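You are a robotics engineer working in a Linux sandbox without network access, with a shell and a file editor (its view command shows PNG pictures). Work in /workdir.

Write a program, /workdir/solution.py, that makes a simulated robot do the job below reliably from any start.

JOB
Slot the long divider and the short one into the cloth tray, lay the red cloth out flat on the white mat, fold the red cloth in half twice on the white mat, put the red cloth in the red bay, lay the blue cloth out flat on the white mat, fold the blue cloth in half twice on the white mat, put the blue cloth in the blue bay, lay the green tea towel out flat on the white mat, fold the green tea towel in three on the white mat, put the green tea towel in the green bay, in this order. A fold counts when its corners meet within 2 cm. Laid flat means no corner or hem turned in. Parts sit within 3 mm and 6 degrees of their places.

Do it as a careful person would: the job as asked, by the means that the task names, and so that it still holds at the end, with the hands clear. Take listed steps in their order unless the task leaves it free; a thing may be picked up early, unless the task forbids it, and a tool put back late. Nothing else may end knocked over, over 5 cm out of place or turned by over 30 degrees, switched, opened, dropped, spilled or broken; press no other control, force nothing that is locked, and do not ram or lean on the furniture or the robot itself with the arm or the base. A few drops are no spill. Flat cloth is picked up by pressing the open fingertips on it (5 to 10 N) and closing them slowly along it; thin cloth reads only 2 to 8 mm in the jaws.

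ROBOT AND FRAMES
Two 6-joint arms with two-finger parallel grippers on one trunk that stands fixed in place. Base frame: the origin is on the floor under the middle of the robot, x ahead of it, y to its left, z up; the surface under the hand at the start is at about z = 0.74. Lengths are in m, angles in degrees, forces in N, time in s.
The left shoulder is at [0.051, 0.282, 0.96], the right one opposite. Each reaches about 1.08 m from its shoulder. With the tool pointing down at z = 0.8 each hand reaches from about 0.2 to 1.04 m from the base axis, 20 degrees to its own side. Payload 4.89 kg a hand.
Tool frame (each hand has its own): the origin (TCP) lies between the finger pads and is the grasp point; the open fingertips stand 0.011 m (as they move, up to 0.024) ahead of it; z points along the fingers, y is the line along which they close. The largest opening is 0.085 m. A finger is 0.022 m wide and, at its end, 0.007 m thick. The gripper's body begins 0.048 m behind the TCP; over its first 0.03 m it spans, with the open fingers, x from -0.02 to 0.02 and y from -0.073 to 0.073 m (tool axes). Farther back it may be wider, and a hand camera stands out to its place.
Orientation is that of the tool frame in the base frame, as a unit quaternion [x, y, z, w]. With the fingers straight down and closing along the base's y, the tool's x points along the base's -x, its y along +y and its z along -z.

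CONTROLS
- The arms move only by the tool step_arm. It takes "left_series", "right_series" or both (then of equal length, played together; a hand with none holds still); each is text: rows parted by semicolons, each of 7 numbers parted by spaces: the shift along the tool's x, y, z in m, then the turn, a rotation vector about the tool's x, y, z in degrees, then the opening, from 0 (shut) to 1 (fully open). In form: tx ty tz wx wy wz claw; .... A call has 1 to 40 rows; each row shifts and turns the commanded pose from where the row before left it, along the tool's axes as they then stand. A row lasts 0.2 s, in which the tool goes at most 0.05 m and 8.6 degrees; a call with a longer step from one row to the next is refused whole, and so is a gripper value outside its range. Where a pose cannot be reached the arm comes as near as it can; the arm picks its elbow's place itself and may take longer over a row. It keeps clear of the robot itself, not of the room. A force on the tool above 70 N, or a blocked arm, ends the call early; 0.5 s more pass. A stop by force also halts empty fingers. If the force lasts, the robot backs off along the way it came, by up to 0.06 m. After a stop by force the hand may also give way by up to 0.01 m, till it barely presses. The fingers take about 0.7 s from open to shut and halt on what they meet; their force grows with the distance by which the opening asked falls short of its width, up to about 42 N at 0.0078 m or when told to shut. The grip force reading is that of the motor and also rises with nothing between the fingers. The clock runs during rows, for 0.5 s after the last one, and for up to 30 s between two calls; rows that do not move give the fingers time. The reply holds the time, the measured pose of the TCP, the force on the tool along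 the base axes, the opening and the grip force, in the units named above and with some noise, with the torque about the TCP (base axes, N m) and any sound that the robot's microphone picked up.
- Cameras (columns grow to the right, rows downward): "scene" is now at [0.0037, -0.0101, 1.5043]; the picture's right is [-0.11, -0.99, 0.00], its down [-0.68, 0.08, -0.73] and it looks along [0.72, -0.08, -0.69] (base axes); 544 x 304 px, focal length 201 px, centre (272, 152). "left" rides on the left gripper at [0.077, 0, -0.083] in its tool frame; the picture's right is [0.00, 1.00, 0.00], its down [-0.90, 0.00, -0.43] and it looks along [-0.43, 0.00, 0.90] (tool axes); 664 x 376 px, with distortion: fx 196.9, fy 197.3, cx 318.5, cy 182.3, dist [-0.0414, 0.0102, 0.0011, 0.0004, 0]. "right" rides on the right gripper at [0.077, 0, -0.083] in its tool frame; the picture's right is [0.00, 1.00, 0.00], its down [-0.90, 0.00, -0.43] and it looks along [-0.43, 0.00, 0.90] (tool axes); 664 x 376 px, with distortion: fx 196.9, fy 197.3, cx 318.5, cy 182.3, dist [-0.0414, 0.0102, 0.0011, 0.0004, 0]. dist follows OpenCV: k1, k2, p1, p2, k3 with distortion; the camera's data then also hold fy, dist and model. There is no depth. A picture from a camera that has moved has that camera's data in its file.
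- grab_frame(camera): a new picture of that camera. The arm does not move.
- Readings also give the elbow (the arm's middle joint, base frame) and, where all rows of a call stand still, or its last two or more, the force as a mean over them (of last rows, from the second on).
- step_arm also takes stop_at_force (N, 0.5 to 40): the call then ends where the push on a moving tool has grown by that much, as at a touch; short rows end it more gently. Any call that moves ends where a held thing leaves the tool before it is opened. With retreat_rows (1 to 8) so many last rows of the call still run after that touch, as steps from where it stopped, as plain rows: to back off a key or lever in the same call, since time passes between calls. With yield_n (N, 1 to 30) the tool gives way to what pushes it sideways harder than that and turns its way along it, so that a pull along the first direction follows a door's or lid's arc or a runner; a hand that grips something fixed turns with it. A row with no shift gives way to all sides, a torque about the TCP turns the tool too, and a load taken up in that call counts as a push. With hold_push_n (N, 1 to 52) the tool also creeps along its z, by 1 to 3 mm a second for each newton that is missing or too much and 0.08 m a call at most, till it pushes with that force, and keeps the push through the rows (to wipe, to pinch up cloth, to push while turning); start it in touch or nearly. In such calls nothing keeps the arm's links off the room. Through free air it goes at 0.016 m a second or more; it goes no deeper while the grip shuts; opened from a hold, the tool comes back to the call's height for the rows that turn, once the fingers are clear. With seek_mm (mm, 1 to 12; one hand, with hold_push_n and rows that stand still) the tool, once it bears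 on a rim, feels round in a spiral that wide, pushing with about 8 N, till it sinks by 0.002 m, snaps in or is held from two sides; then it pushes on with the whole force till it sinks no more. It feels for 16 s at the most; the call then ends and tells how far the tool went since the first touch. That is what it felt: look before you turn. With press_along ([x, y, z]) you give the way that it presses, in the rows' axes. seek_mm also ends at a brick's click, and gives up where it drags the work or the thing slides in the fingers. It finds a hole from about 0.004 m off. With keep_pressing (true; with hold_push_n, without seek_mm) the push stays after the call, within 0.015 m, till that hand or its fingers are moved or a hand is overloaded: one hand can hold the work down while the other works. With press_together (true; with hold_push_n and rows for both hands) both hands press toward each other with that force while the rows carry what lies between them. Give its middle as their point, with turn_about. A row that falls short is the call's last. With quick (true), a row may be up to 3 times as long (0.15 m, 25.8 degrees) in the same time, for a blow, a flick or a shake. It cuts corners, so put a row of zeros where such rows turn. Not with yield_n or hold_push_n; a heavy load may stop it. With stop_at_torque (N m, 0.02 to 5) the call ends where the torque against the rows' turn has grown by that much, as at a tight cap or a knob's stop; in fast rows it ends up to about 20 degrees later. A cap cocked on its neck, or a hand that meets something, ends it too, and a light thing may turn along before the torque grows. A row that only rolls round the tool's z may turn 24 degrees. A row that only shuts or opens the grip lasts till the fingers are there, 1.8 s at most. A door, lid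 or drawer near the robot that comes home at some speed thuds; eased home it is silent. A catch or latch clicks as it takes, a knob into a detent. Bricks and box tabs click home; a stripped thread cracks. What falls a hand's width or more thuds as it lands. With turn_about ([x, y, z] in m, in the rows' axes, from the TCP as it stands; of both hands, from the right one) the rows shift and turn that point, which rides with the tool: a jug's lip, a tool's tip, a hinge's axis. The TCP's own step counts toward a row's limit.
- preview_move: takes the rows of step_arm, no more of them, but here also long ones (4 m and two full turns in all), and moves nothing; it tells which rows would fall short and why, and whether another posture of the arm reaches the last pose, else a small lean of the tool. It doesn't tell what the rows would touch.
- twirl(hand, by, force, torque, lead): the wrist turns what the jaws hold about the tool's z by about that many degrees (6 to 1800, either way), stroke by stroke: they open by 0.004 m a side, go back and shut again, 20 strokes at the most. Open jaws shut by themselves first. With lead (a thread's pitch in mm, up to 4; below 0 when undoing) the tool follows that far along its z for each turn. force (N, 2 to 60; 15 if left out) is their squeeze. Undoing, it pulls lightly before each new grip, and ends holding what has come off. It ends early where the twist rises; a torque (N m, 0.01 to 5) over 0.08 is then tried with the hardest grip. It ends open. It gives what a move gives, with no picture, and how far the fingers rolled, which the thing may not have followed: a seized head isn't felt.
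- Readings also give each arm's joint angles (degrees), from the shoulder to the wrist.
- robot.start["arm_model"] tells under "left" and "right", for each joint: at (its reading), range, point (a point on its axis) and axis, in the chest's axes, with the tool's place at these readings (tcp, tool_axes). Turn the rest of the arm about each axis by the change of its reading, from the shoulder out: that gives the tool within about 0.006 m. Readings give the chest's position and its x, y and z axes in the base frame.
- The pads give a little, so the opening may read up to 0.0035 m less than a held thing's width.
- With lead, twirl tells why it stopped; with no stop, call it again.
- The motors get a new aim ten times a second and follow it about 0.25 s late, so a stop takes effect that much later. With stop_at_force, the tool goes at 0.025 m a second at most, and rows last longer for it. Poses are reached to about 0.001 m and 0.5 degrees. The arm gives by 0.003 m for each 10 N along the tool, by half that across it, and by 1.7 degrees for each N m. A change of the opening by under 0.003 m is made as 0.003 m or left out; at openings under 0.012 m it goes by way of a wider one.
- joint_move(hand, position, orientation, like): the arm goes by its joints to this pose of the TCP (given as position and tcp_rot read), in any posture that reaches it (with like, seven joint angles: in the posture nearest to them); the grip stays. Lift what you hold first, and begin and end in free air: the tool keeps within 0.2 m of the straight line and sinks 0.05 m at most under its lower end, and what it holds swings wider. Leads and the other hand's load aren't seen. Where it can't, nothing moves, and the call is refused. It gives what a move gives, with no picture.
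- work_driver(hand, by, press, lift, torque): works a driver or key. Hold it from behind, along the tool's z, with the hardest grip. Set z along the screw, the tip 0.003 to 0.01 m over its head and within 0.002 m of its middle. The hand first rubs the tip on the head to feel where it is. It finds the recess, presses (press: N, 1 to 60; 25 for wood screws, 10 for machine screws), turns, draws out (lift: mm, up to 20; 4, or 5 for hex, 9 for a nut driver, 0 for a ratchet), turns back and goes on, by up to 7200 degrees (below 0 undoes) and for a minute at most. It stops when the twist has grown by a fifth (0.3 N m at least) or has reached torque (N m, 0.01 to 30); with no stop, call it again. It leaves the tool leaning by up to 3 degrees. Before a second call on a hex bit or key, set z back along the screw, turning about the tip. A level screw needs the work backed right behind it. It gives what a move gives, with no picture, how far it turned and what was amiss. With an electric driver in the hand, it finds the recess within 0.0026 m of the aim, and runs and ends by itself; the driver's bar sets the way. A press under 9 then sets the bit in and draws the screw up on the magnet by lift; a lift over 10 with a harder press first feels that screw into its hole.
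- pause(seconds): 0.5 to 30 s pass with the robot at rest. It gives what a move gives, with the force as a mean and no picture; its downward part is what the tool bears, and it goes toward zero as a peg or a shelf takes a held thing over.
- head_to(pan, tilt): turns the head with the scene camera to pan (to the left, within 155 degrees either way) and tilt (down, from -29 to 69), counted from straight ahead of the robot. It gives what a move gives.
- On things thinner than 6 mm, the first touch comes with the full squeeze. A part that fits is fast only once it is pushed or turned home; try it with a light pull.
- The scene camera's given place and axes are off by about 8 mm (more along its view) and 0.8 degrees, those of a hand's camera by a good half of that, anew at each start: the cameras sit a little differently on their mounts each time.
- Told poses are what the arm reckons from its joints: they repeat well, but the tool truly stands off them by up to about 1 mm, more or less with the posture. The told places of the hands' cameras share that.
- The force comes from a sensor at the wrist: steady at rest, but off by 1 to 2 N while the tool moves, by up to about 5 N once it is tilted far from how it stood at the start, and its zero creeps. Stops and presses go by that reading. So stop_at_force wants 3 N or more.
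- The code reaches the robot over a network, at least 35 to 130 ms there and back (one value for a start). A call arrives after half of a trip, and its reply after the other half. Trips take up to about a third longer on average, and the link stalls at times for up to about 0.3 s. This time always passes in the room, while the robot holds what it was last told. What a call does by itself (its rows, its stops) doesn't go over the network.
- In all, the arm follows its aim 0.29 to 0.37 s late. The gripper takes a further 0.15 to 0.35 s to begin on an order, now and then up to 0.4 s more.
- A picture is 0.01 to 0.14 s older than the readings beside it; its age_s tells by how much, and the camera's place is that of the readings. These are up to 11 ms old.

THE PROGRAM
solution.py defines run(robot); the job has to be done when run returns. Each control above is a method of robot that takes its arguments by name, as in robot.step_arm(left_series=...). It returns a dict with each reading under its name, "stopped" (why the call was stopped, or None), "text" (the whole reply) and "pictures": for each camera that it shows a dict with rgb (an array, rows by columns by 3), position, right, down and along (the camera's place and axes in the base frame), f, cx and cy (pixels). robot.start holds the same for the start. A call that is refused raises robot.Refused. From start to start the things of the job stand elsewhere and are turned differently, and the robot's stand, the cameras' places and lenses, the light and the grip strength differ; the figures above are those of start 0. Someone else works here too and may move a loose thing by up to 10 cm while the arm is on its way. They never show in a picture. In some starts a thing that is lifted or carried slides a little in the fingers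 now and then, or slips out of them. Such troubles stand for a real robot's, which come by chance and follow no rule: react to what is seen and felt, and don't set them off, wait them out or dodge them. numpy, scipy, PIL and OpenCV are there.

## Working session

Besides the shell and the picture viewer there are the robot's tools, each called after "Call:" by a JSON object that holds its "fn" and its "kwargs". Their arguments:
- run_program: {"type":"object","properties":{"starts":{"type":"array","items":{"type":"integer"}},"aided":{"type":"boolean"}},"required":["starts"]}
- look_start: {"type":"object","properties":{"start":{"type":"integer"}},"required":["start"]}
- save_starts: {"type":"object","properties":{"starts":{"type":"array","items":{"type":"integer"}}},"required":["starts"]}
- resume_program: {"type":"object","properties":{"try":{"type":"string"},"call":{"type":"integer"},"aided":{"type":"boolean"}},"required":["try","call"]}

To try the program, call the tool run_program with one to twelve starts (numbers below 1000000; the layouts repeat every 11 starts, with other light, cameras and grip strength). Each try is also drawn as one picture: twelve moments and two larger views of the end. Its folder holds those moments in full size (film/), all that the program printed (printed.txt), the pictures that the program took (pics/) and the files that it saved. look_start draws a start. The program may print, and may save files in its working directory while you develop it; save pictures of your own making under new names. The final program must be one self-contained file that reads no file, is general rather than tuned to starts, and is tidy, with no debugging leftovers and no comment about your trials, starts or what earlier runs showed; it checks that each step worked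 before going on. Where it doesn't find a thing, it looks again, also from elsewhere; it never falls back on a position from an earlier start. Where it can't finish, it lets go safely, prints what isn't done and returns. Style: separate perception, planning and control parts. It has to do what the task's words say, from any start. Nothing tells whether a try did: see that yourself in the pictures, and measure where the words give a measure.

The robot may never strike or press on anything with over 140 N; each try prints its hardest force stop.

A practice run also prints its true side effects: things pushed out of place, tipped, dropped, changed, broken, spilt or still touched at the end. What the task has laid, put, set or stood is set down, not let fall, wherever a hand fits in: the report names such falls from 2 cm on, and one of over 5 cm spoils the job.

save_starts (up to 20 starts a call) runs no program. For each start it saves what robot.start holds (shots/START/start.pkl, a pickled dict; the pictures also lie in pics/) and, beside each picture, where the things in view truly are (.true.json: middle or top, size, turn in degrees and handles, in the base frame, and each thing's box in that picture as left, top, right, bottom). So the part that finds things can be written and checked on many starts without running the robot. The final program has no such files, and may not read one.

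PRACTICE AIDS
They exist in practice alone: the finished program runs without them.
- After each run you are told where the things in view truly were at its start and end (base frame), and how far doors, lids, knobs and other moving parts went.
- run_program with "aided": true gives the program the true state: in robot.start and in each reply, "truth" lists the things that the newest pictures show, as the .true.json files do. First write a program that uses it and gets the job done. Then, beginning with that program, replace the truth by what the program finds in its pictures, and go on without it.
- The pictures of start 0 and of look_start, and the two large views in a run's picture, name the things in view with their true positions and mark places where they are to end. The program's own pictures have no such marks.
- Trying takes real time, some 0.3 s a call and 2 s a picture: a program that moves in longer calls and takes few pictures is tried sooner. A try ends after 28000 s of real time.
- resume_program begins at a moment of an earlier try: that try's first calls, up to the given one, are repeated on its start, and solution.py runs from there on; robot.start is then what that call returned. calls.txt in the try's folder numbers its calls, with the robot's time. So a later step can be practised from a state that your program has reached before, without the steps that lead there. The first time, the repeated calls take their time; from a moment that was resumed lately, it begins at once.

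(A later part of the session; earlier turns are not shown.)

```bash
cd /workdir; cat dev/p3c_moves.py dev/p3c_rim.py
```

```text
# --- Moves with cloth ----------------------------------------------------------------

def nearest_leg(points, place):
    """The index of the point that comes next for something at this place on the way through the points."""
    misses = [length(place - a) + length(b - place) - length(b - a) for a, b in zip(points, points[1:])]
    return int(np.argmin(misses)) + 1 if misses and min(misses) < 0.01 else 0


@dataclass
class Step:
    """Where the hands that hold a cloth are: their middle, the fingertips' height, how far they have turned and swung."""
    middle: np.ndarray
    z: float
    spin: float = 0.0
    tilt: tuple = (0.0, 0.0)


@dataclass
class Course:
    """The steps up to where a cloth hangs and the steps down from there."""
    cost: float
    rise: list
    fall: list


@dataclass
class Move:
    """A hold with the poses in which the hands pinch it and the course along which they take it."""
    hold: Hold
    rig: "Rig"
    course: Course
    cost: float


@dataclass
class Comb:
    """One hand holds a cloth down while the other one's shut fingertips sweep along the stroke with this press."""
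    spots: dict
    sweeper: str
    stroke: np.ndarray
    press: float


@dataclass
class Slide:
    """One hand presses on a cloth and takes it over the table through these poses."""
    side: str
    poses: list
    spin: float


class Rig:
    """The hands that hold a cloth, moved as one."""

    def __init__(self, reach, spots):
        self.reach, self.spots = reach, spots
        self.middle = np.mean([pose.p[:2] for pose in spots.values()], axis=0)
        self.span = 2 * length(next(iter(spots.values())).p[:2] - self.middle)

    def widened(self, span):
        return Rig(self.reach, {side: spot.shifted(at_height(unit(spot.p[:2] - self.middle) * (span - self.span) / 2, 0))
                                for side, spot in self.spots.items()})

    def attitude(self, side, step):
        return swung(step.tilt) @ turn(UP, step.spin) @ self.spots[side].R

    def poses(self, step):
        """The hands' poses, leant where they must be, or None if the arms cannot take them."""
        poses = {}
        for side, spot in self.spots.items():
            xy = step.middle + turn(UP, step.spin)[:2, :2] @ (spot.p[:2] - self.middle)
            pose = Pose(at_height(xy, step.z), self.attitude(side, step))
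            for _ in range(2):
                pose = pose and self.reach.lean(side, Pose(at_height(xy, step.z + touch_height(pose.R)), pose.R), 0.008)
            if pose is None:
                return None
            poses[side] = pose
        return poses if len(poses) == 1 or self.reach.apart(poses) > 0.018 else None

    def path(self, steps):
        """The poses for a list of steps, or None if one cannot be taken or a wrist would overturn."""
        path, last = [], None
        for step in steps:
            poses = self.poses(step)
            if poses is None:
                return None
            rolls = np.array([self.reach.arms[s].posture(p).wrist_roll for s, p in poses.items()])
            if last is not None and abs(rolls - last).max() > 120:
                return None
            path.append(poses)
            last = rolls
        return path


def carried(start, goal, z, spin):
    """Steps at one height from one place to another while turning."""
    count = max(2, int(abs(spin) / 20) + 1, int(length(goal - start) / 0.08) + 1)
    return [Step(start + (goal - start) * k / count, z, spin * k / count) for k in range(1, count + 1)]


class ClothPlanner:
    """Chooses how the hands pinch a hold and along which course they take it."""

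    def __init__(self, reach, bench):
        self.reach, self.bench = reach, bench

    def place_for(self, cloth):
        """Where on the mat a cloth is best worked: drawn to the left where the left arm would else have far to go."""
        room = (self.bench.mat_size[1] - cloth.size[0]) / 2 - 0.008
        return self.bench.mat + np.clip(-0.15 - self.bench.mat[1], 0, room) * heading(self.bench.yaw + 90)[:2]

    def pinch_poses(self, side, place, hold):
        """(cost, pose, posture) for pinching up the ridge of a hold at one of its places, the best first."""
        found, z = [], self.bench.height_at(place)
        skews = (0,) if hold.kind == "crease" else (0, 12, -12, 24, -24)
        for skew, flip, pitch in itertools.product(skews, (0, 180), (0, 10, -10, 20, -20, 30, -30, 40, -40)):
            R = tool_down(bearing(hold.ridge) + skew + flip, pitch)
            pose = Pose(at_height(place, z + touch_height(R, hold.pinch.claw)), R)
            if self.reach.fits(side, pose) and self.reach.fits(side, pose.backed(0.05)):
                posture = self.reach.arms[side].posture(pose)
                found.append(((skew / 25) ** 2 + (pitch / 35) ** 2 + (posture.wrist_roll / 400) ** 2, pose, posture))
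        return sorted(found, key=lambda option: option[0])

    def pinch_choices(self, hold, sides):
        """(cost, poses, wrist rolls) for the given hands at the places of a hold, the best first."""
        places = dict(zip(sides, hold.places))
        options = [self.pinch_poses(side, place, hold)[:36] for side, place in places.items()]
        choices = []
        for both in itertools.product(*options):
            if len(both) == 1 or gap_between(both[0][2], both[1][2]) > 0.025:
                choices.append((sum(o[0] for o in both), dict(zip(places, (o[1] for o in both))),
                                np.array([o[2].wrist_roll for o in both])))
        return sorted(choices, key=lambda choice: choice[0])

    def fit(self, hold, courses, tries=3, leeway=50.0):
        """The cheapest Move along one of these courses, or None; leaning a hand by leeway at the end costs 1."""
        best = None
        for sides in itertools.permutations(SIDES, len(hold.places)):
            choices = self.pinch_choices(hold, sides)
            for course in sorted(courses, key=lambda course: course.cost):
                last = course.fall[-1]
                for pinch_cost, spots, _ in [c for c in choices if abs(c[2] + last.spin).max() < 175][:tries]:
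                    if best and course.cost + pinch_cost >= best.cost:
                        break
                    rig = Rig(self.reach, spots)
                    path = rig.path(course.fall[::-1]) and rig.path(course.rise + course.fall)
                    if path:
                        leaning = max(p.angle_to(Pose(p.p, rig.attitude(s, last))) for s, p in path[-1].items())
                        total = course.cost + pinch_cost + (leaning / leeway) ** 2
                        if best is None or total < best.cost:
                            best = Move(hold, rig, course, total)
        return best

    def widest(self, move, span):
        """The rig of a move widened as far towards this span as its course allows."""
        rigs = (move.rig.widened(trial) for trial in np.arange(span, move.rig.span, -0.025))
        return next((rig for rig in rigs if rig.path(move.course.rise[-1:] + move.course.fall)), move.rig)

    def laying(self, hold, body, centre, draws):
        """Courses that lift a cloth, turn it and draw it down round this centre; draws gives the cost of each bearing.

        Drawn away from the robot, it is pulled up over the table's edge, which strips open what is tucked under.
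        """
        bench, z, hang, both = self.bench, self.bench.mat_z, hold.drop - 0.01, len(hold.places) == 2
        top = z + hang + 0.03
        over = np.array([np.clip(body[0], bench.edge_x + 0.08, bench.mat[0]), body[1]])
        over = (over + hold.middle) / 2 if over[0] < hold.middle[0] else over
        rise = [Step(hold.middle + (over - hold.middle) * k ** 2, z + (top - z) * k) for k in (0.15, 0.4, 0.7, 1.0)]
        for (draw, cost), aside in itertools.product(draws.items(), (0.0, 0.04)):
            spin, ahead = wrap(bench.yaw + draw - bearing(hold.outward)), heading(bench.yaw + draw)[:2]
            stripped = both and abs(draw) <= 30
            end = centre + [0, aside] + ahead * (hold.drop / 2 - 0.018)
            start = end - ahead * ((end[0] - bench.edge_x + 0.06) / ahead[0] if stripped else hang + 0.07 * both)
            tray_side = min(start[1], end[1]) - 0.12 * abs(ahead[0])
            start, end = (place + [0, max(0.0, bench.mat[1] - 0.17 - tray_side)] for place in (start, end))
            down, run, knee = (0.07, 0.15, 0.08) if stripped else (-0.012, 0.03 + 0.07 * both, 0.028)
            fall = [Step(start, z + hang - down, spin)]
            fall += [Step(place, height, spin) for place, height in zip(np.linspace(start + ahead * run, end - 0.04 * ahead, 4),
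                                                                        np.linspace(z + hang - knee, z + 0.022, 4))]
            if abs(spin) < 150 or not both:
                yield Course(cost + 10 * aside + (spin / 150) ** 2, rise,
                             carried(over, start, top, spin) + fall + [Step(end, z + 0.009, spin)])

    def halving(self, hold):
        """Courses that lift a cloth by a crease through its middle and draw it up, doubled, over the table's edge."""
        z, middle, hang, ahead = self.bench.mat_z, hold.middle, hold.drop, hold.outward
        end = np.array([self.bench.mat[0], middle[1]])
        run = (end[0] - self.bench.edge_x + 0.03) / ahead[0]
        rise = [Step(middle, z + hang + 0.025)] + carried(middle, end - run * ahead, z + hang + 0.025, 0.0)
        for roll in (50, 35):
            fall = [Step(end - rest * ahead, z + height, 0.0, -ahead * roll * share) for rest, height, share in
                    ((run, hang - 0.035, 0.1), (run - 0.06, hang - 0.045, 0.5), (0.05, 0.03, 0.9), (0.0, 0.008, 1.0))]
            yield Course((50 - roll) / 15, rise, fall)

    def pleating(self, hold):
        """Courses that lift a crease a third of the way along a cloth and lay it on the far hem, which stays down."""
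        z, middle, ahead, free = self.bench.mat_z, hold.middle, hold.outward, hold.drop
        for roll in (50, 35):
            steps = [Step(middle + ahead * ((2 * free + 0.016) * run + 0.024 * np.sin(np.radians(roll * share))),
                          z + free * height, 0.0, -ahead * roll * share)
                     for run, height, share in ((0.04, 0.2, 0), (0.2, 0.6, 0), (0.42, 0.86, 0.2), (0.6, 0.82, 0.4),
                                                (0.8, 0.54, 0.7), (0.94, 0.26, 0.9), (1.0, 0.08, 1))]
            yield Course((50 - roll) / 15, steps[:-1], steps[-1:])

    def pressing_poses(self, side, place, yaws, tilts):
        """(cost, pose, posture) for shut fingertips on a place, the best first; yaws gives the cost of each bearing."""
        found = []
        for (yaw, cost), tilt in itertools.product(yaws.items(), tilts):
            R = tilted(yaw, tilt)
            pose = Pose(at_height(place, self.bench.height_at(place) + touch_height(R, 0.0)), R)
            if self.reach.fits(side, pose) and self.reach.fits(side, pose.backed(0.05)):
                posture = self.reach.arms[side].posture(pose)
                found.append((cost + (length(tilt) / 25) ** 2 + (posture.wrist_roll / 300) ** 2, pose, posture))
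        return sorted(found, key=lambda option: option[0])[:24]

    def combing(self, outline, flaw, press):
        """The Comb that sweeps outwards over a flaw, or None."""
        out, options = flaw.outward, []
        start = flaw.at - max(flaw.depth + 0.03, 0.07 * (flaw.kind == "hem")) * out
        stroke = at_height(flaw.at + (flaw.depth + 0.012) * out - start, 0)
        across = {bearing(out) + flip + skew: (skew / 40) ** 2 for flip in (90, -90) for skew in (0, 20, -20, 45, -45)}
        for (pinner, sweeper), away in itertools.product(itertools.permutations(SIDES), (0.16, 0.13, 0.1)):
            if outline.covers(start - (away + 0.015) * out):
                far = {side: unit(start - self.reach.arms[side].base[:2]) for side in SIDES}
                pins = self.pressing_poses(pinner, start - away * out, dict.fromkeys(range(0, 360, 45), 0.0),
                                           [0 * out, 18 * out, 30 * out, 20 * far[pinner], 35 * far[pinner]])
                sweeps = self.pressing_poses(sweeper, start, across, [0 * out, -15 * out, 15 * far[sweeper], 30 * far[sweeper]])
                options += [(0.4 * pin[0] + sweep[0], {pinner: pin[1], sweeper: sweep[1]}, sweeper) for sweep in sweeps
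                            if self.reach.fits(sweeper, sweep[1].shifted(stroke))
                            for pin in pins if gap_between(pin[2], sweep[2]) > 0.025]
        return Comb(*min(options, key=lambda option: option[0])[1:], stroke, press) if options else None

    def sliding(self, place, along, steps, layers=1):
        """The Slide that starts at a place, with the fingers open along this bearing, and goes through the steps, or None."""
        z, options = self.bench.height_at(place) + LAYER * (layers - 1) + touch_height(tool_down(), 1.0), []
        for side, flip in itertools.product(SIDES, (90, -90)):
            poses = [Pose(at_height(step.middle, z), tool_down(along + flip + step.spin)) for step in [Step(place, z)] + steps]
            rolls = np.array([self.reach.arms[side].posture(pose).wrist_roll for pose in poses])
            if all(self.reach.fits(side, pose) for pose in poses) and abs(np.diff(rolls)).max() < 120:
                options.append((abs(rolls).max() / 600 + length(place - self.reach.arms[side].base[:2]), side, poses))
        return Slide(*min(options, key=lambda option: option[0])[1:], steps[-1].spin) if options else None

    def askew(self, corners, cloth):
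        """The least turn that squares a cloth with the mat, its long side along the mat's."""
        return wrap(self.bench.yaw + 90 - long_bearing(corners), 90 if cloth.square else 180)

    def shifting(self, corners, centre, spin=0.0):
        """The Slide that takes a cloth to this centre while turning it, or None."""
        middle = corners.mean(axis=0)
        return self.sliding(middle, long_bearing(corners), carried(middle, centre, 0.0, spin))

    def overhanging(self, corners, cloth, flaw):
        """The Slide that takes a flaw out over the table's edge and back, or None; only a square cloth bears turning."""
        bench, middle = self.bench, corners.mean(axis=0)
        facing = wrap(bench.yaw + 180 - bearing(flaw.outward))
        spin = np.sign(facing) * max(0.0, abs(facing) - 20 * (flaw.kind == "corner")) * cloth.square
        if abs(facing - spin) > 60:
            return None
        place, spun = middle - 0.025 * flaw.outward, turn(UP, spin)[:2, :2]
        inside = bench.mat + [0.02, 0] + spun @ (place - middle)
        tip = spun @ (flaw.at - flaw.depth * flaw.outward - place)
        outside = np.array([max(bench.edge_x - 0.035 - tip[0], bench.edge_x + 0.055), inside[1]])
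        last = spin + self.askew((corners - middle) @ spun.T, cloth)
        home = self.place_for(cloth) + turn(UP, last)[:2, :2] @ (place - middle)
        steps = carried(place, inside, 0.0, spin) + [Step(outside, 0.0, spin), Step(inside, 0.0, spin), Step(home, 0.0, last)]
        return self.sliding(place, long_bearing(corners), steps)

    def presenting(self, corners, facing, layers):
        """The Slide that brings the side of a folded cloth which faces this way out over the table's edge, or None."""
        middle, (edge, outward) = corners.mean(axis=0), side_facing(corners, facing)
        goal = np.array([self.bench.edge_x - JUT + length(edge - middle), middle[1]])
        least, slides = wrap(self.bench.yaw + 180 - bearing(outward)), []
        if layers == 2 and abs(least) > 45:
            goal[1] += np.clip(-0.05 - middle[1], -0.04, 0.055)
        for spin in [least] + [least - 360 * np.sign(least)] * int(abs(least) > 135):
            turned = np.array([max(goal[0] + 0.035, middle[0] - 0.03), middle[1]])
            steps = carried(middle, turned, 0.0, spin - np.clip(spin, -25, 25)) if abs(spin) > 25 else []
            slides.append(self.sliding(middle, long_bearing(corners), steps + [Step(goal, 0.0, spin)], layers))
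        return next(filter(None, slides), None)

    def first_fold(self, corners, cloth):
        """The Move that halves a flat square cloth or lays a long one in three, or None."""
        if cloth.square:
            hold = crease_hold(near_side_first(corners), 1 / 2, cloth.size[0] / 2 - 0.016)
            return self.fit(hold, list(self.halving(hold)), tries=8)
        holds = [crease_hold(np.roll(long_side_first(corners), -k, axis=0), 1 / 3, cloth.size[0] / 3 - 0.016) for k in (1, 3)]
        moves = [self.fit(hold, list(self.pleating(hold)), tries=12) for hold in holds]
        return min(filter(None, moves), key=lambda move: move.cost, default=None)

    def parting(self, outline, other, park):
        """(Move, pin) for one hand to take another cloth off towards park while the other holds this one down, or None."""
        bench, grips, pins = self.bench, other.inner(0.02), outline.inner(0.018)
        gaps = np.array([length(place - outline.nearest(place)) for place in grips])
        place = grips[np.argmin(abs(gaps - 0.045) + 0.1 * np.linalg.norm(grips - outline.centre, axis=1))]
        away = unit(park - outline.nearest(place))
        goal = place + away * max(0.13, (park - place) @ away)
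        hold = Hold("corner", (place,), -away, 0.1, CORNER_PINCH)
        course = Course(0.0, [Step(place + 0.06 * away, bench.mat_z + 0.06)],
                        carried(place + 0.06 * away, goal, bench.mat_z + 0.14, 0.0) + [Step(goal, bench.mat_z + 0.045)])
        for apart, side in itertools.product((0.13, 0.16, 0.2), SIDES):
            pin = pins[np.argmin(abs(np.linalg.norm(pins - place, axis=1) - apart) + 0.3 * (pins - place) @ away)]
            holding = self.pressing_poses(other_side(side), pin, dict.fromkeys(range(0, 360, 45), 0.0), [0 * away, 20 * away])
            for (_, spot, posture), (_, pose, held) in itertools.product(self.pinch_poses(side, place, hold)[:20], holding):
                rig = Rig(self.reach, {side: spot})
                path = gap_between(posture, held) > 0.025 and rig.path(course.rise + course.fall)
                if path and all(self.reach.apart({**poses, other_side(side): pose}) > 0.02 for poses in path):
                    return Move(hold, rig, course, 0.0), {other_side(side): pose}
        return None

    def over_tray(self, outline, tray):
        """A pose of the right hand over that part of a cloth on the tray which lies farthest from walls and dividers."""
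        places = outline.inner(0.02)
        x, y, _ = (tray.inverse() @ np.c_[places, np.zeros(len(places))]).T
        free = np.minimum.reduce([abs(x), abs(np.maximum(abs(x), abs(y)) - TRAY_HALF), np.where(x < 0, abs(y), 1.0)])
        place = at_height(places[np.argmax(free)], tray.p[2] + 0.1)
        poses = [Pose(place, tool_down(yaw)) for yaw in (0, 45, -45, 90, -90)]
        return next((pose for pose in poses if self.reach.fits("right", pose.raised(-0.08))), poses[0])


# --- Folded cloth, taken by its faces at the table's edge ----------------------------

JUT = 0.025                             # how far folded cloth is slid out over the table's edge
SCOOP_CLAW, SLIP_CLAW = 0.5, 0.17


@dataclass
class Clasp:
    """How a hand takes cloth by its faces: the fingers swung left by splay in its plane, the camera to one side."""
    side: str
    splay: float
    camera: float

    def attitude(self, yaw, pitch):
        """For cloth that runs from the fingers along yaw and down by pitch."""
        return turn(UP, yaw) @ swung((90 - pitch, 0)) @ turn([1, 0, 0], self.splay) @ tool_down(self.camera)

    def pose(self, tip, yaw, pitch, claw=0.0):
        """The pose in which the tip of the lower finger is at this place."""
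        R = self.attitude(yaw, pitch)
        return Pose(tip - finger_reach(claw) * R[:, 2] + np.sign(R[2, 1]) * claw * MAX_OPENING / 2 * R[:, 1], R)


@dataclass
class EdgeMove:
    """The hands' poses that bring the lower fingers under a jutting end, scoop it up, lay it down and slip off it."""
    approach: list
    scoop: list
    course: list
    slip: list

    @classmethod
    def of(cls, tracks):
        poses = [dict(zip(tracks, both)) for both in zip(*tracks.values())]
        return cls(poses[:4], poses[4:7], poses[7:-2], poses[-2:])


class EdgePlanner:
    """Plans the second fold and the way into a bay for cloth whose near end juts out over the table's edge."""

    ARC = ((0.04, 0.25, 0.1), (0.2, 0.6, 0.35), (0.42, 0.84, 0.6), (0.6, 0.8, 0.75), (0.8, 0.54, 0.9), (0.94, 0.22, 0.98))

    def __init__(self, reach, bench):
        self.reach, self.bench = reach, bench

    def can_take(self, side, poses):
        """Whether the arm can take all these poses with nothing but its fingers near the table."""
        for pose in poses:
            posture = self.reach.arms[side].posture(pose)
            x, _, z = posture.balls[5:-1].T
            room = np.hypot(np.maximum(self.bench.edge_x - x, 0), np.maximum(z - TABLE_Z, 0)) - posture.radii[5:-1]
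            if room.min() < 0.002 or not self.reach.fits(side, pose):
                return False
        return True

    def scooping(self, clasp, end, yaw):
        """(pitch, place of the shut fingertips, poses) for scooping up the end at this place, or None.

        The lower finger rises close to the table and draws back a little, for it would push a hem over if it went ahead.
        """
        for pitch in range(10, 45, 5):
            x = self.bench.edge_x - 0.002 - 0.011 * abs(clasp.attitude(yaw, pitch)[0, 0])
            poses = [clasp.pose(np.array([x - back, end[1], TABLE_Z + up]), yaw, pitch + steeper, claw)
                     for back, up, steeper, claw in ((0.03, 0.09, 25, SCOOP_CLAW), (0.045, 0.02, 0, SCOOP_CLAW),
                                                     (0.04, -0.028, 0, SCOOP_CLAW), (0.0, -0.028, 0, SCOOP_CLAW),
                                                     (0.003, -0.008, 0, SCOOP_CLAW), (0.003, 0.001, 0, SCOOP_CLAW),
                                                     (0.003, 0.003, 0, 0.0))]
            if self.can_take(clasp.side, poses):
                return pitch, np.array([x - 0.003, end[1]]), poses
        return None

    def arcs(self, side, near, far):
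        """(cost, poses) for one hand to lay a place of the near end on a place of the far end."""
        yaw, ahead, z = bearing(far - near), unit(far - near), self.bench.mat_z
        for splay in range(-45, 46, 15):
            clasp = Clasp(side, splay, 90 if side == "right" else -90)
            if scoop := self.scooping(clasp, near, yaw):
                low, start, poses = scoop
                end = far - (start - near)

                def landed(place, pitch):
                    R = clasp.attitude(yaw, pitch)
                    return clasp.pose(at_height(place, z + 0.007 + 0.011 * abs(R[2, 0]) + 0.014 * abs(R[2, 1])), yaw, pitch)

                def steepest(place, most):
                    return next((p for p in range(most, 80, -5) if self.can_take(side, [landed(place, p)])), None)

                high = steepest(end, 125)
                last = high and steepest(far + 0.015 * ahead, high)
                if last:
                    poses += [clasp.pose(at_height(start + run * (end - start), z + 0.008 + rise * 0.46 * length(end - start)),
                                         yaw, low + share * (high - low)) for run, rise, share in self.ARC]
                    off = landed(far + 0.015 * ahead, last)
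                    poses += [landed(end, high), off, self.reach.lean(side, off.raised(0.06)) or off]
                    if self.can_take(side, poses[7:]):
                        yield ((low - 10) / 20) ** 2 + ((125 - high) / 25) ** 2 + (splay / 45) ** 2, poses

    def folding_over(self, corners):
        """The EdgeMove with which both hands lay the near end of a strip on its far end, or None."""
        near_left, near_right, far_right, far_left = near_side_first(corners)
        near, far = 0.018 * unit(near_right - near_left), 0.018 * unit(far_right - far_left)
        options = itertools.product(self.arcs("left", near_left + near, far_left + far),
                                    self.arcs("right", near_right - near, far_right - far))
        for (_, left), (_, right) in sorted(options, key=lambda both: both[0][0] + both[1][0]):
            if all(self.reach.apart(dict(zip(SIDES, both))) > 0.022 for both in zip(left, right)):
                return EdgeMove.of({"left": left, "right": right})
        return None

    def laying_in(self, clasp, end, yaw, pitch, hang, drag):
        """The poses that let cloth which hangs from the fingers touch down and draw it out flat up to this end."""
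        way = [(hang + drag - 0.008, hang + PLATE_HEIGHT + 0.02), (hang + drag - 0.008, hang + 0.004)]
        way += [(hang * (share - 0.35 * min(share, 1 - share)) + drag * share ** 2, hang * share) for share in (0.7, 0.35)]
        poses = [clasp.pose(end + run * heading(yaw) + height * UP, yaw, pitch) for run, height in way + [(0.0, 0.018)]]
        poses += [poses[-1].backed(0.03), poses[-1].backed(0.04).raised(0.06)]
        return [self.reach.lean(clasp.side, pose, 0.006) or pose for pose in poses[:2]] + poses[2:]

    def into_bay(self, corners, aside, bay, draws):
        """The EdgeMove that takes a cloth, held this far left of its middle, to a bay, or None.

        draws gives, for each bearing in which it may come to run from the fingers, how far it is dragged there.
        """
        near_left, near_right, far_right, far_left = near_side_first(corners)
        middle, run = (near_left + near_right) / 2, (far_left + far_right - near_left - near_right) / 2
        near, yaw, options = middle + aside * left_of(unit(run)), bearing(run), []
        for splay, camera in itertools.product(range(-45, 46, 15), (-90, 90)):
            clasp = Clasp("right", splay, camera)
            if scoop := self.scooping(clasp, near, yaw):
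                options += [(((scoop[0] - 10) / 25) ** 2 + (splay / 45) ** 2 + ((pitch - 60) / 25) ** 2 + rank, clasp, scoop, draw, pitch)
                            for pitch in (60, 70, 80, 90) for rank, draw in enumerate(draws)]
        for _, clasp, (low, start, poses), draw, pitch in sorted(options, key=lambda option: option[0]):
            hang = length(run) - length(start - near)
            lying = bay @ Pose(np.zeros(3), turn(UP, draw))
            fall = self.laying_in(clasp, lying @ [length(run) / 2 - hang + 0.008, aside, 0], bearing(lying.R[:, 0]), pitch, hang, draws[draw])
            rise = [clasp.pose(at_height(start + ahead * run, TABLE_Z + up), yaw, tilt) for ahead, up, tilt in
                    ((0.08, 0.35 * hang, low + 15), (0.3, 0.9 * hang, 60), (0.45, hang + PLATE_HEIGHT + 0.025, 65))]
            if self.can_take("right", rise + fall):
                idle = {"left": self.reach.rest_pose("left")}
                way = self.reach.way(dict(idle, right=rise[-1]), {"right": fall[0]}, 0.02)
                if way:
                    return EdgeMove.of({"right": poses + rise + [point["right"] for point in way] + fall[1:]})
        return None
```

```bash
cd /workdir; cat dev/p0_head.py dev/p1_geom.py dev/p2b_cloth.py dev/p3b_cloth.py
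```

```text
"""Slots two dividers into a tray, then spreads, folds and stows three cloths with a two-armed robot.

The file has five parts: geometry, perception, planning, control and the job itself.
Lengths are in metres and angles in degrees, in the robot's base frame.
"""
import itertools
from dataclasses import dataclass

import cv2
import numpy as np
from scipy import ndimage, optimize
from scipy.spatial.transform import Rotation

SIDES = ("left", "right")
UP = np.array([0.0, 0.0, 1.0])
MAX_OPENING = 0.085
CAMERA_PLACE = np.array([0.077, 0.0, -0.083])       # a hand's camera in its tool frame


class Setback(Exception):
    """A step did not work; it may be tried again."""


class Impasse(Setback):
    """A step cannot be done, and trying again would only do harm."""


# ======================================================================================
# Geometry
# ======================================================================================

def other_side(side):
    return SIDES[side == "left"]


def unit(v):
    v = np.asarray(v, float)
    return v / (np.linalg.norm(v, axis=-1, keepdims=True) + 1e-12)


def length(v):
    return float(np.linalg.norm(v))


def at_height(xy, z):
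    return np.array([xy[0], xy[1], z], float)


def heading(angle):
    """The level unit vector at this angle from the base's x axis."""
    return np.array([np.cos(np.radians(angle)), np.sin(np.radians(angle)), 0.0])


def bearing(v):
    return float(np.degrees(np.arctan2(v[1], v[0])))


def wrap(angle, period=360.0):
    return (angle + period / 2) % period - period / 2


def left_of(v):
    """A plane vector turned by a quarter turn anticlockwise."""
    return np.array([-v[1], v[0]])


def turn(axis, angle):
    return Rotation.from_rotvec(unit(axis) * angle, degrees=True).as_matrix()


def tool_down(yaw=0.0, pitch=0.0, roll=0.0):
    """Fingers down with the camera behind them as seen along yaw; pitch swings the fingers ahead, roll to the left."""
    return Rotation.from_euler("ZYX", [yaw, -pitch, roll], degrees=True).as_matrix() @ np.diag([-1.0, 1.0, -1.0])


def finger_reach(claw):
    """How far the fingertips stand ahead of the TCP at this opening."""
    return np.sqrt(0.057 ** 2 - (claw * MAX_OPENING / 2 - 0.006) ** 2) - 0.0325


def touch_height(R, claw=0.4):
    """How high the TCP stands over a surface when the fingertips touch it."""
    return finger_reach(claw) * abs(R[2, 2]) + 0.009 * abs(R[2, 0]) + 0.006 * abs(R[2, 1])


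@dataclass
class Pose:
    p: np.ndarray
    R: np.ndarray

    def __matmul__(self, other):
        if isinstance(other, Pose):
            return Pose(self.p + self.R @ other.p, self.R @ other.R)
        return np.asarray(other, float) @ self.R.T + self.p

    def inverse(self):
        return Pose(-self.R.T @ self.p, self.R.T)

    def shifted(self, shift):
        return Pose(self.p + shift, self.R)

    def raised(self, height):
        return self.shifted(height * UP)

    def backed(self, distance):
        return self.shifted(-distance * self.R[:, 2])

    def angle_to(self, other):
        return float(np.degrees(np.arccos(np.clip((np.trace(self.R.T @ other.R) - 1) / 2, -1, 1))))

    def towards(self, other, share):
        spin = Rotation.from_matrix(self.R.T @ other.R).as_rotvec()
        return Pose(self.p + share * (other.p - self.p), self.R @ Rotation.from_rotvec(share * spin).as_matrix())


@dataclass
class Posture:
    """How an arm stands: the reach it has to spare, its wrist angles and a hull of balls round its links."""
    slack: float
    wrist_pitch: float
    wrist_bend: float
    wrist_roll: float
    balls: np.ndarray
    radii: np.ndarray


class ArmModel:
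    """Closed-form posture of a six-joint arm with three parallel middle axes, elbow up."""

    HAND_BALLS = np.array([[0, 0, -0.25, 0.048], [0, 0, -0.20, 0.045], [0, 0, -0.15, 0.045], [0, 0, -0.10, 0.042],
                           [0.075, 0, -0.10, 0.03], [0, 0.035, -0.055, 0.025], [0, -0.035, -0.055, 0.025],
                           [0, 0, -0.01, 0.02]])

    def __init__(self, model, chest):
        points, axes = np.array(model["point"]) + chest, np.array(model["axis"])
        across = unit(axes[1])

        def in_plane(v):
            return length(v - across * (v @ across))

        self.base = points[0]
        self.upper = in_plane(points[3] - points[1])
        self.fore = in_plane(points[4] - points[3])
        self.offset = float((points[5] - self.base) @ across)
        self.wrist = abs(float((points[6] - points[5]) @ axes[5]))
        self.hand = abs(float((np.array(model["tcp"]) + chest - points[5]) @ axes[6]))

    def posture(self, pose):
        axis = pose.R[:, 2]
        centre = pose.p - self.hand * axis
        out = (centre - self.base)[:2]
        swing = np.arctan2(out[1], out[0]) - np.arcsin(np.clip(self.offset / max(length(out), 1e-6), -1, 1))
        ahead = np.array([np.cos(swing), np.sin(swing), 0.0])
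        across = np.array([-ahead[1], ahead[0], 0.0])
        link = np.cross(axis, across)
        bend = float(np.degrees(np.arcsin(min(1.0, length(link)))))
        link = unit(link)
        knuckle = centre - self.wrist * link
        forearm_end = knuckle - self.offset * across
        r, z = (forearm_end - self.base) @ ahead, forearm_end[2] - self.base[2]
        span = np.hypot(r, z)
        lift = np.arctan2(z, r) + np.arccos(
            np.clip((self.upper ** 2 + span ** 2 - self.fore ** 2) / (2 * self.upper * span), -1, 1))
        elbow = self.base + self.upper * (np.cos(lift) * ahead + np.sin(lift) * UP)
        forearm = forearm_end - elbow
        pitch = np.degrees(np.arctan2(-forearm[2], forearm @ ahead) + np.arctan2(link[2], link @ ahead)) + 90
        roll = np.degrees(np.arctan2(np.cross(link, pose.R[:, 0]) @ axis, -link @ pose.R[:, 0]))
        balls = np.vstack([np.linspace(self.base, elbow, 5) + self.offset * across,
                           np.linspace(elbow, forearm_end, 6), knuckle, pose @ self.HAND_BALLS[:, :3]])
        radii = np.r_[[0.075] * 4, 0.088, 0.075, [0.05] * 4, 0.068, 0.06, self.HAND_BALLS[:, 3]]
        slack = min(self.upper + self.fore - span, span - 0.22)
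        return Posture(float(slack), float(pitch), bend, float(roll), balls, radii)


def gap_between(a, b):
    """The free distance between two arms' postures."""
    apart = np.linalg.norm(a.balls[:, None] - b.balls[None], axis=2)
    return float((apart - a.radii[:, None] - b.radii[None]).min())


# --- Cloth ---------------------------------------------------------------------------

FREE_ROWS = 195     # a hand's picture shows no part of its own open gripper above this row


def unhidden(picture):
    """Where a hand's picture is not covered by its own black gripper."""
    bright = cv2.GaussianBlur(picture.rgb.max(axis=2), (0, 0), 1.0)
    tinted = np.maximum.reduce([colour_score(picture.rgb, c) for c in ("red", "green", "blue")]) > 1
    hidden = (bright < 110) & ~tinted
    hidden[:FREE_ROWS] = False
    hidden = cv2.morphologyEx(hidden.astype(np.uint8), cv2.MORPH_OPEN, np.ones((5, 5), np.uint8))
    return cv2.dilate(hidden, np.ones((7, 7), np.uint8)) == 0


def colour_map(pictures, colour, grid, z):
    """The colour's score on a level plane: the least of the pictures that show a place, 0 where none does."""
    points = grid.points(z)
    scores = [np.where(p.sample(unhidden(p), points) > 0.99, p.sample(colour_score(p.rgb, colour), points), np.inf)
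              for p in pictures]
    score = np.min(scores, axis=0)
    return np.where(np.isfinite(score), score, 0.0), np.isfinite(score)


@dataclass
class Vertex:
    """A place where an outline turns left, by so many degrees."""
    index: int
    at: np.ndarray
    turn: float

    @property
    def likeness(self):
        """From 0 to 1, how likely it is one of the cloth's own corners."""
        return float(np.interp(self.turn, [30, 45, 70, 110], [0.1, 0.3, 0.8, 1.0]))


class Outline:
    """The outline of a cloth seen from above, as points 1 mm apart that run anticlockwise."""

    def __init__(self, mask, grid, whole):
        self.mask, self.grid, self.whole = mask, grid, whole
        contour = max(cv2.findContours(mask.astype(np.uint8), cv2.RETR_EXTERNAL, cv2.CHAIN_APPROX_NONE)[0], key=len)
        points = ndimage.gaussian_filter1d(grid.to_world(contour[:, 0]), 1.5, axis=0, mode="wrap")
        if cv2.contourArea(points.astype(np.float32), oriented=True) < 0:
            points = points[::-1]
        points = np.vstack([points, points[:1]])
        run = np.r_[0, np.cumsum(np.linalg.norm(np.diff(points, axis=0), axis=1))]
        marks = np.arange(0, run[-1], 0.001)
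        self.points = np.stack([np.interp(marks, run, points[:, k]) for k in (0, 1)], -1)
        self.area = float(mask.sum()) * grid.cell ** 2
        self.centre = grid.to_world(np.argwhere(mask).mean(axis=0)[::-1])

    def point(self, index):
        return self.points[index % len(self.points)]

    def stretch(self, first, last):
        """The points from one index to another, going round."""
        return self.point(first + np.arange((last - first) % len(self.points) + 1))

    def nearest(self, xy):
        return self.points[np.argmin(np.linalg.norm(self.points - xy, axis=1))]

    def covers(self, xy):
        return self.grid.pick(self.mask, xy)

    def inner(self, depth):
        """Places 4 mm apart that lie at least this deep inside, or else the deepest."""
        deep = ndimage.distance_transform_edt(self.mask)[::4, ::4] * self.grid.cell
        return self.grid.to_world(4 * np.argwhere(deep >= min(depth, deep.max()))[:, ::-1])

    def vertices(self):
        def turning(step):
            ahead, behind = ((way * (np.roll(self.points, -way * step, axis=0) - self.points)) @ [1, 1j] for way in (1, -1))
            return np.angle(ahead / behind, deg=True)

        wide = turning(22)
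        sharp = wide + 0.5 * turning(9)
        peaks = (sharp == ndimage.maximum_filter1d(sharp, 41, mode="wrap")) & (wide > 28)
        return [Vertex(int(k), self.points[k], float(wide[k])) for k in np.flatnonzero(peaks)]

    def box(self):
        """The corners, anticlockwise, of the smallest rectangle round the outline."""
        corners = cv2.boxPoints(cv2.minAreaRect(self.points.astype(np.float32) * 1000)).astype(float) / 1000
        return corners if left_of(corners[1] - corners[0]) @ (corners[2] - corners[1]) > 0 else corners[::-1]

    def quad(self):
        """The four corners, anticlockwise, of the straight-sided shape that fits the outline best."""
        corners = self.box()
        for _ in range(2):
            along = unit(np.roll(corners, -1, axis=0) - corners)
            nearest = np.argmin([abs((self.points - c) @ left_of(u)) for c, u in zip(corners, along)], axis=0)
            lines = []
            for k in range(4):
                part = self.points[nearest == k]
                part = part[len(part) // 10:] if len(part) > 10 else corners[[k, (k + 1) % 4]]
                fit = cv2.fitLine((part * 1000).astype(np.float32), cv2.DIST_HUBER, 0, 0.01, 0.01)[:, 0].astype(float)
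                lines.append((fit[2:] / 1000, fit[:2] if abs(fit[:2] @ along[k]) > 0.9 else along[k]))
            corners = np.array([p + u * ((q - p) @ left_of(v)) / (u @ left_of(v))
                                for (p, u), (q, v) in zip(lines[-1:] + lines[:-1], lines)])
        return corners


def find_outline(pictures, colour, near, z, shun=None):
    """The largest patch of this colour around a place, leaving out the places that shun tells; None if there is none."""
    grid = Grid(near, 0.3, 0.001)
    score, seen = colour_map(pictures, colour, grid, z)
    mask = score > 1
    if shun is not None:
        mask &= ~shun(grid.points(z))
    mask = cv2.morphologyEx(mask.astype(np.uint8), cv2.MORPH_CLOSE, np.ones((3, 3), np.uint8))
    labels, count = ndimage.label(ndimage.binary_fill_holes(mask))
    if count == 0:
        return None
    index = np.arange(1, count + 1)
    areas = ndimage.sum(mask, labels, index) * grid.cell ** 2
    away = np.linalg.norm(np.array(ndimage.center_of_mass(labels > 0, labels, index)) - grid.count / 2, axis=1) * grid.cell
    best = int(np.argmax(areas * np.exp(-(away / 0.2) ** 2)))
    if areas[best] < 0.003:
        return None
    mask = labels == best + 1
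    seen[[0, -1]] = seen[:, [0, -1]] = False
    rim = cv2.dilate(mask.astype(np.uint8), np.ones((5, 5), np.uint8)) > 0
    return Outline(mask, grid, whole=(rim & ~mask & ~seen).sum() < 25)



def side_lengths(corners):
    return np.linalg.norm(np.roll(corners, -1, axis=0) - corners, axis=1)


def long_side_first(corners):
    return np.roll(corners, -int(side_lengths(corners) @ [1, -1, 1, -1] < 0), axis=0)


def near_side_first(corners):
    """The corners in the order near left, near right, far right, far left."""
    return np.roll(corners, -int(np.argmin((corners + np.roll(corners, -1, axis=0))[:, 0])), axis=0)


def long_bearing(corners):
    a, b, c, d = long_side_first(corners)
    return bearing(b - a + c - d)


@dataclass
class Flaw:
    """A place where a nearly flat cloth falls short of its rectangle by depth: a corner or hem is turned in, or pleated."""
    kind: str
    at: np.ndarray
    outward: np.ndarray
    depth: float


def find_flaws(outline, size, leeway=0.0):
    """The flaws of a cloth that should lie as a rectangle of this size (long, short)."""
    corners, flaws = long_side_first(outline.quad()), []
    for k, (a, b) in enumerate(zip(corners, np.roll(corners, -1, axis=0))):
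        along, nearest = unit(b - a), outline.nearest(a)
        if length(a - nearest) > 0.012 + leeway:
            flaws.append(Flaw("corner", nearest, unit(a - nearest), length(a - nearest)))
        lack = size[k % 2] - length(b - a)
        if lack > 0.017 + leeway:
            flaws += [Flaw("hem", end + 0.04 * left_of(along), way * along, lack) for end, way in ((a, -1), (b, 1))]
        marks = np.linspace(a, b, 13)[3:-3]
        dents = [length(mark - outline.nearest(mark)) * (not outline.covers(mark)) for mark in marks]
        if max(dents) > 0.009 + leeway:
            flaws.append(Flaw("hem", outline.nearest(marks[np.argmax(dents)]), -left_of(along), max(dents)))
    return flaws


def lies_as(outline, size, over=0.012):
    """Whether a cloth covers a rectangle of this size (long, short) and nothing sticks out by more than over."""
    excess = side_lengths(long_side_first(outline.box()))[:2] - size
    return excess.max() < over and excess.min() > -0.02 and outline.area > 0.86 * size[0] * size[1]


# --- Holds on cloth ------------------------------------------------------------------

LAYER = 0.001           # the thickness of one layer of cloth
ONE_PLY = 0.0029        # a ridge of a single layer reads less than this in the jaws


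@dataclass
class Cloth:
    """A cloth with its sizes (long, short): flat, and after each fold."""
    name: str
    colour: str
    sizes: tuple

    @property
    def size(self):
        return self.sizes[0]

    @property
    def square(self):
        return self.size[0] == self.size[1]

    def openness(self, outline):
        return outline.area / (self.size[0] * self.size[1])


HALVED_TWICE = ((0.245, 0.245), (0.245, 0.1225), (0.1225, 0.1225))
CLOTHS = (Cloth("red cloth", "red", HALVED_TWICE), Cloth("blue cloth", "blue", HALVED_TWICE),
          Cloth("green tea towel", "green", ((0.345, 0.245), (0.245, 0.115))))


@dataclass
class Pinch:
    """How cloth is pinched up: how far inside its edge, from what opening, sliding how far inwards, pressing how hard."""
    inset: float
    claw: float
    slide: float
    press: float


HEM_PINCH = Pinch(0.015, 0.45, 0.015, 7.0)
TOP_PINCH = Pinch(0.03, 0.3, 0.0, 2.5)          # takes only the upper of two layers
DEEP_PINCH = Pinch(0.028, 0.55, 0.0, 8.0)
CORNER_PINCH = Pinch(0.026, 0.45, 0.0, 6.0)
CREASE_PINCH = Pinch(0.018, 0.4, 0.0, 6.0)
STACK_PINCH = Pinch(0.032, 0.5, 0.0, 10.0)


@dataclass
class Hold:
    """One or two places by which to lift a cloth, so that it hangs by drop and can be drawn down towards outward."""
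    kind: str
    places: tuple
    outward: np.ndarray
    drop: float
    pinch: Pinch
    promise: float = 1.0

    @property
    def ridge(self):
        return self.outward if self.kind == "corner" else left_of(self.outward)

    @property
    def middle(self):
        return np.mean(self.places, axis=0)


def edge_hold(outline, first, last, cloth, pinch):
    """The Hold by both ends of a stretch of the outline, promising by how straight that is; None if it cannot be a hem."""
    edge = outline.stretch(first, last)
    span, inward = length(edge[-1] - edge[0]), left_of(unit(edge[-1] - edge[0]))
    depths = (edge - edge[0]) @ inward
    if span < 0.12 or len(edge) * 0.001 > 1.35 * span or abs(depths).max() > 0.045:
        return None
    places = []
    for run in (edge[14:60], edge[:-14][::-1][:46]):
        roomy = outline.covers(run + (pinch.inset + 0.02) * inward)
        places.append(run[np.argmax(roomy) if roomy.any() else -1] + pinch.inset * inward)
    drop = cloth.size[span > cloth.size[1] + 0.015] - pinch.inset
    return Hold("hem", tuple(places), -inward, drop, pinch, np.interp(-depths.min(), [0.01, 0.04], [1, 0.15]))


def hem_holds(outline, cloth, pinch):
    """Holds by two vertices that may be neighbouring corners, or by one and a place along its hem."""
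    def like_hem(span, hem):
        return np.interp(span / hem, [0.5, 0.8, 0.98, 1.05], [0.25, 1, 1, 0.03])

    vertices, (long, short), holds = outline.vertices(), cloth.size, []
    for a, b in itertools.permutations(vertices, 2):
        hold, span = edge_hold(outline, a.index, b.index, cloth, pinch), length(b.at - a.at)
        if hold:
            fits = max(0.8 * like_hem(span, short), like_hem(span, long) * (cloth.square or span > short + 0.005))
            hold.promise *= a.likeness * b.likeness * fits
            holds.append(hold)
    for vertex, ends in itertools.product(vertices, ((0, 185), (-185, 0))):
        hold = edge_hold(outline, vertex.index + ends[0], vertex.index + ends[1], cloth, pinch)
        if hold:
            hold.promise *= 0.2 * vertex.likeness
            holds.append(hold)
    return holds


def corner_holds(outline, cloth, promise):
    """Holds with one hand by a vertex; the cloth then hangs out to its opposite corner."""
    cells, holds = outline.inner(0.001), []
    for vertex in outline.vertices():
        outward = unit(vertex.at - cells[np.linalg.norm(cells - vertex.at, axis=1) < 0.04].mean(axis=0))
        holds.append(Hold("corner", (vertex.at - CORNER_PINCH.inset * outward,), outward, np.hypot(*cloth.size) - 0.03,
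                          CORNER_PINCH, promise * vertex.likeness))
    return holds


def crease_hold(corners, share, drop):
    """The Hold by both ends of a crease that runs across a cloth at this share of the way from its first side."""
    a0, a1, b1, b0 = corners
    ends = a0 + share * (b0 - a0), a1 + share * (b1 - a1)
    along = unit(ends[1] - ends[0])
    return Hold("crease", (ends[0] + CREASE_PINCH.inset * along, ends[1] - CREASE_PINCH.inset * along), left_of(along),
                drop, CREASE_PINCH)


def side_facing(corners, direction):
    """The middle and the outward normal of that side of a shape which faces this way."""
    ends = np.roll(corners, -1, axis=0)
    k = int(np.argmax([-left_of(unit(b - a)) @ direction for a, b in zip(corners, ends)]))
    return (corners[k] + ends[k]) / 2, -left_of(unit(ends[k] - corners[k]))


def lies_in_bay(outline, cloth, bay):
    """Whether a cloth lies folded between the walls of its bay."""
    x, y, _ = abs(bay.inverse() @ np.c_[outline.points, np.zeros(len(outline.points))]).max(axis=0)
    return x < TRAY_HALF / 2 + 0.004 and y < TRAY_HALF / (1 + cloth.square) + 0.004 and lies_as(outline, cloth.sizes[-1], 0.018)
```

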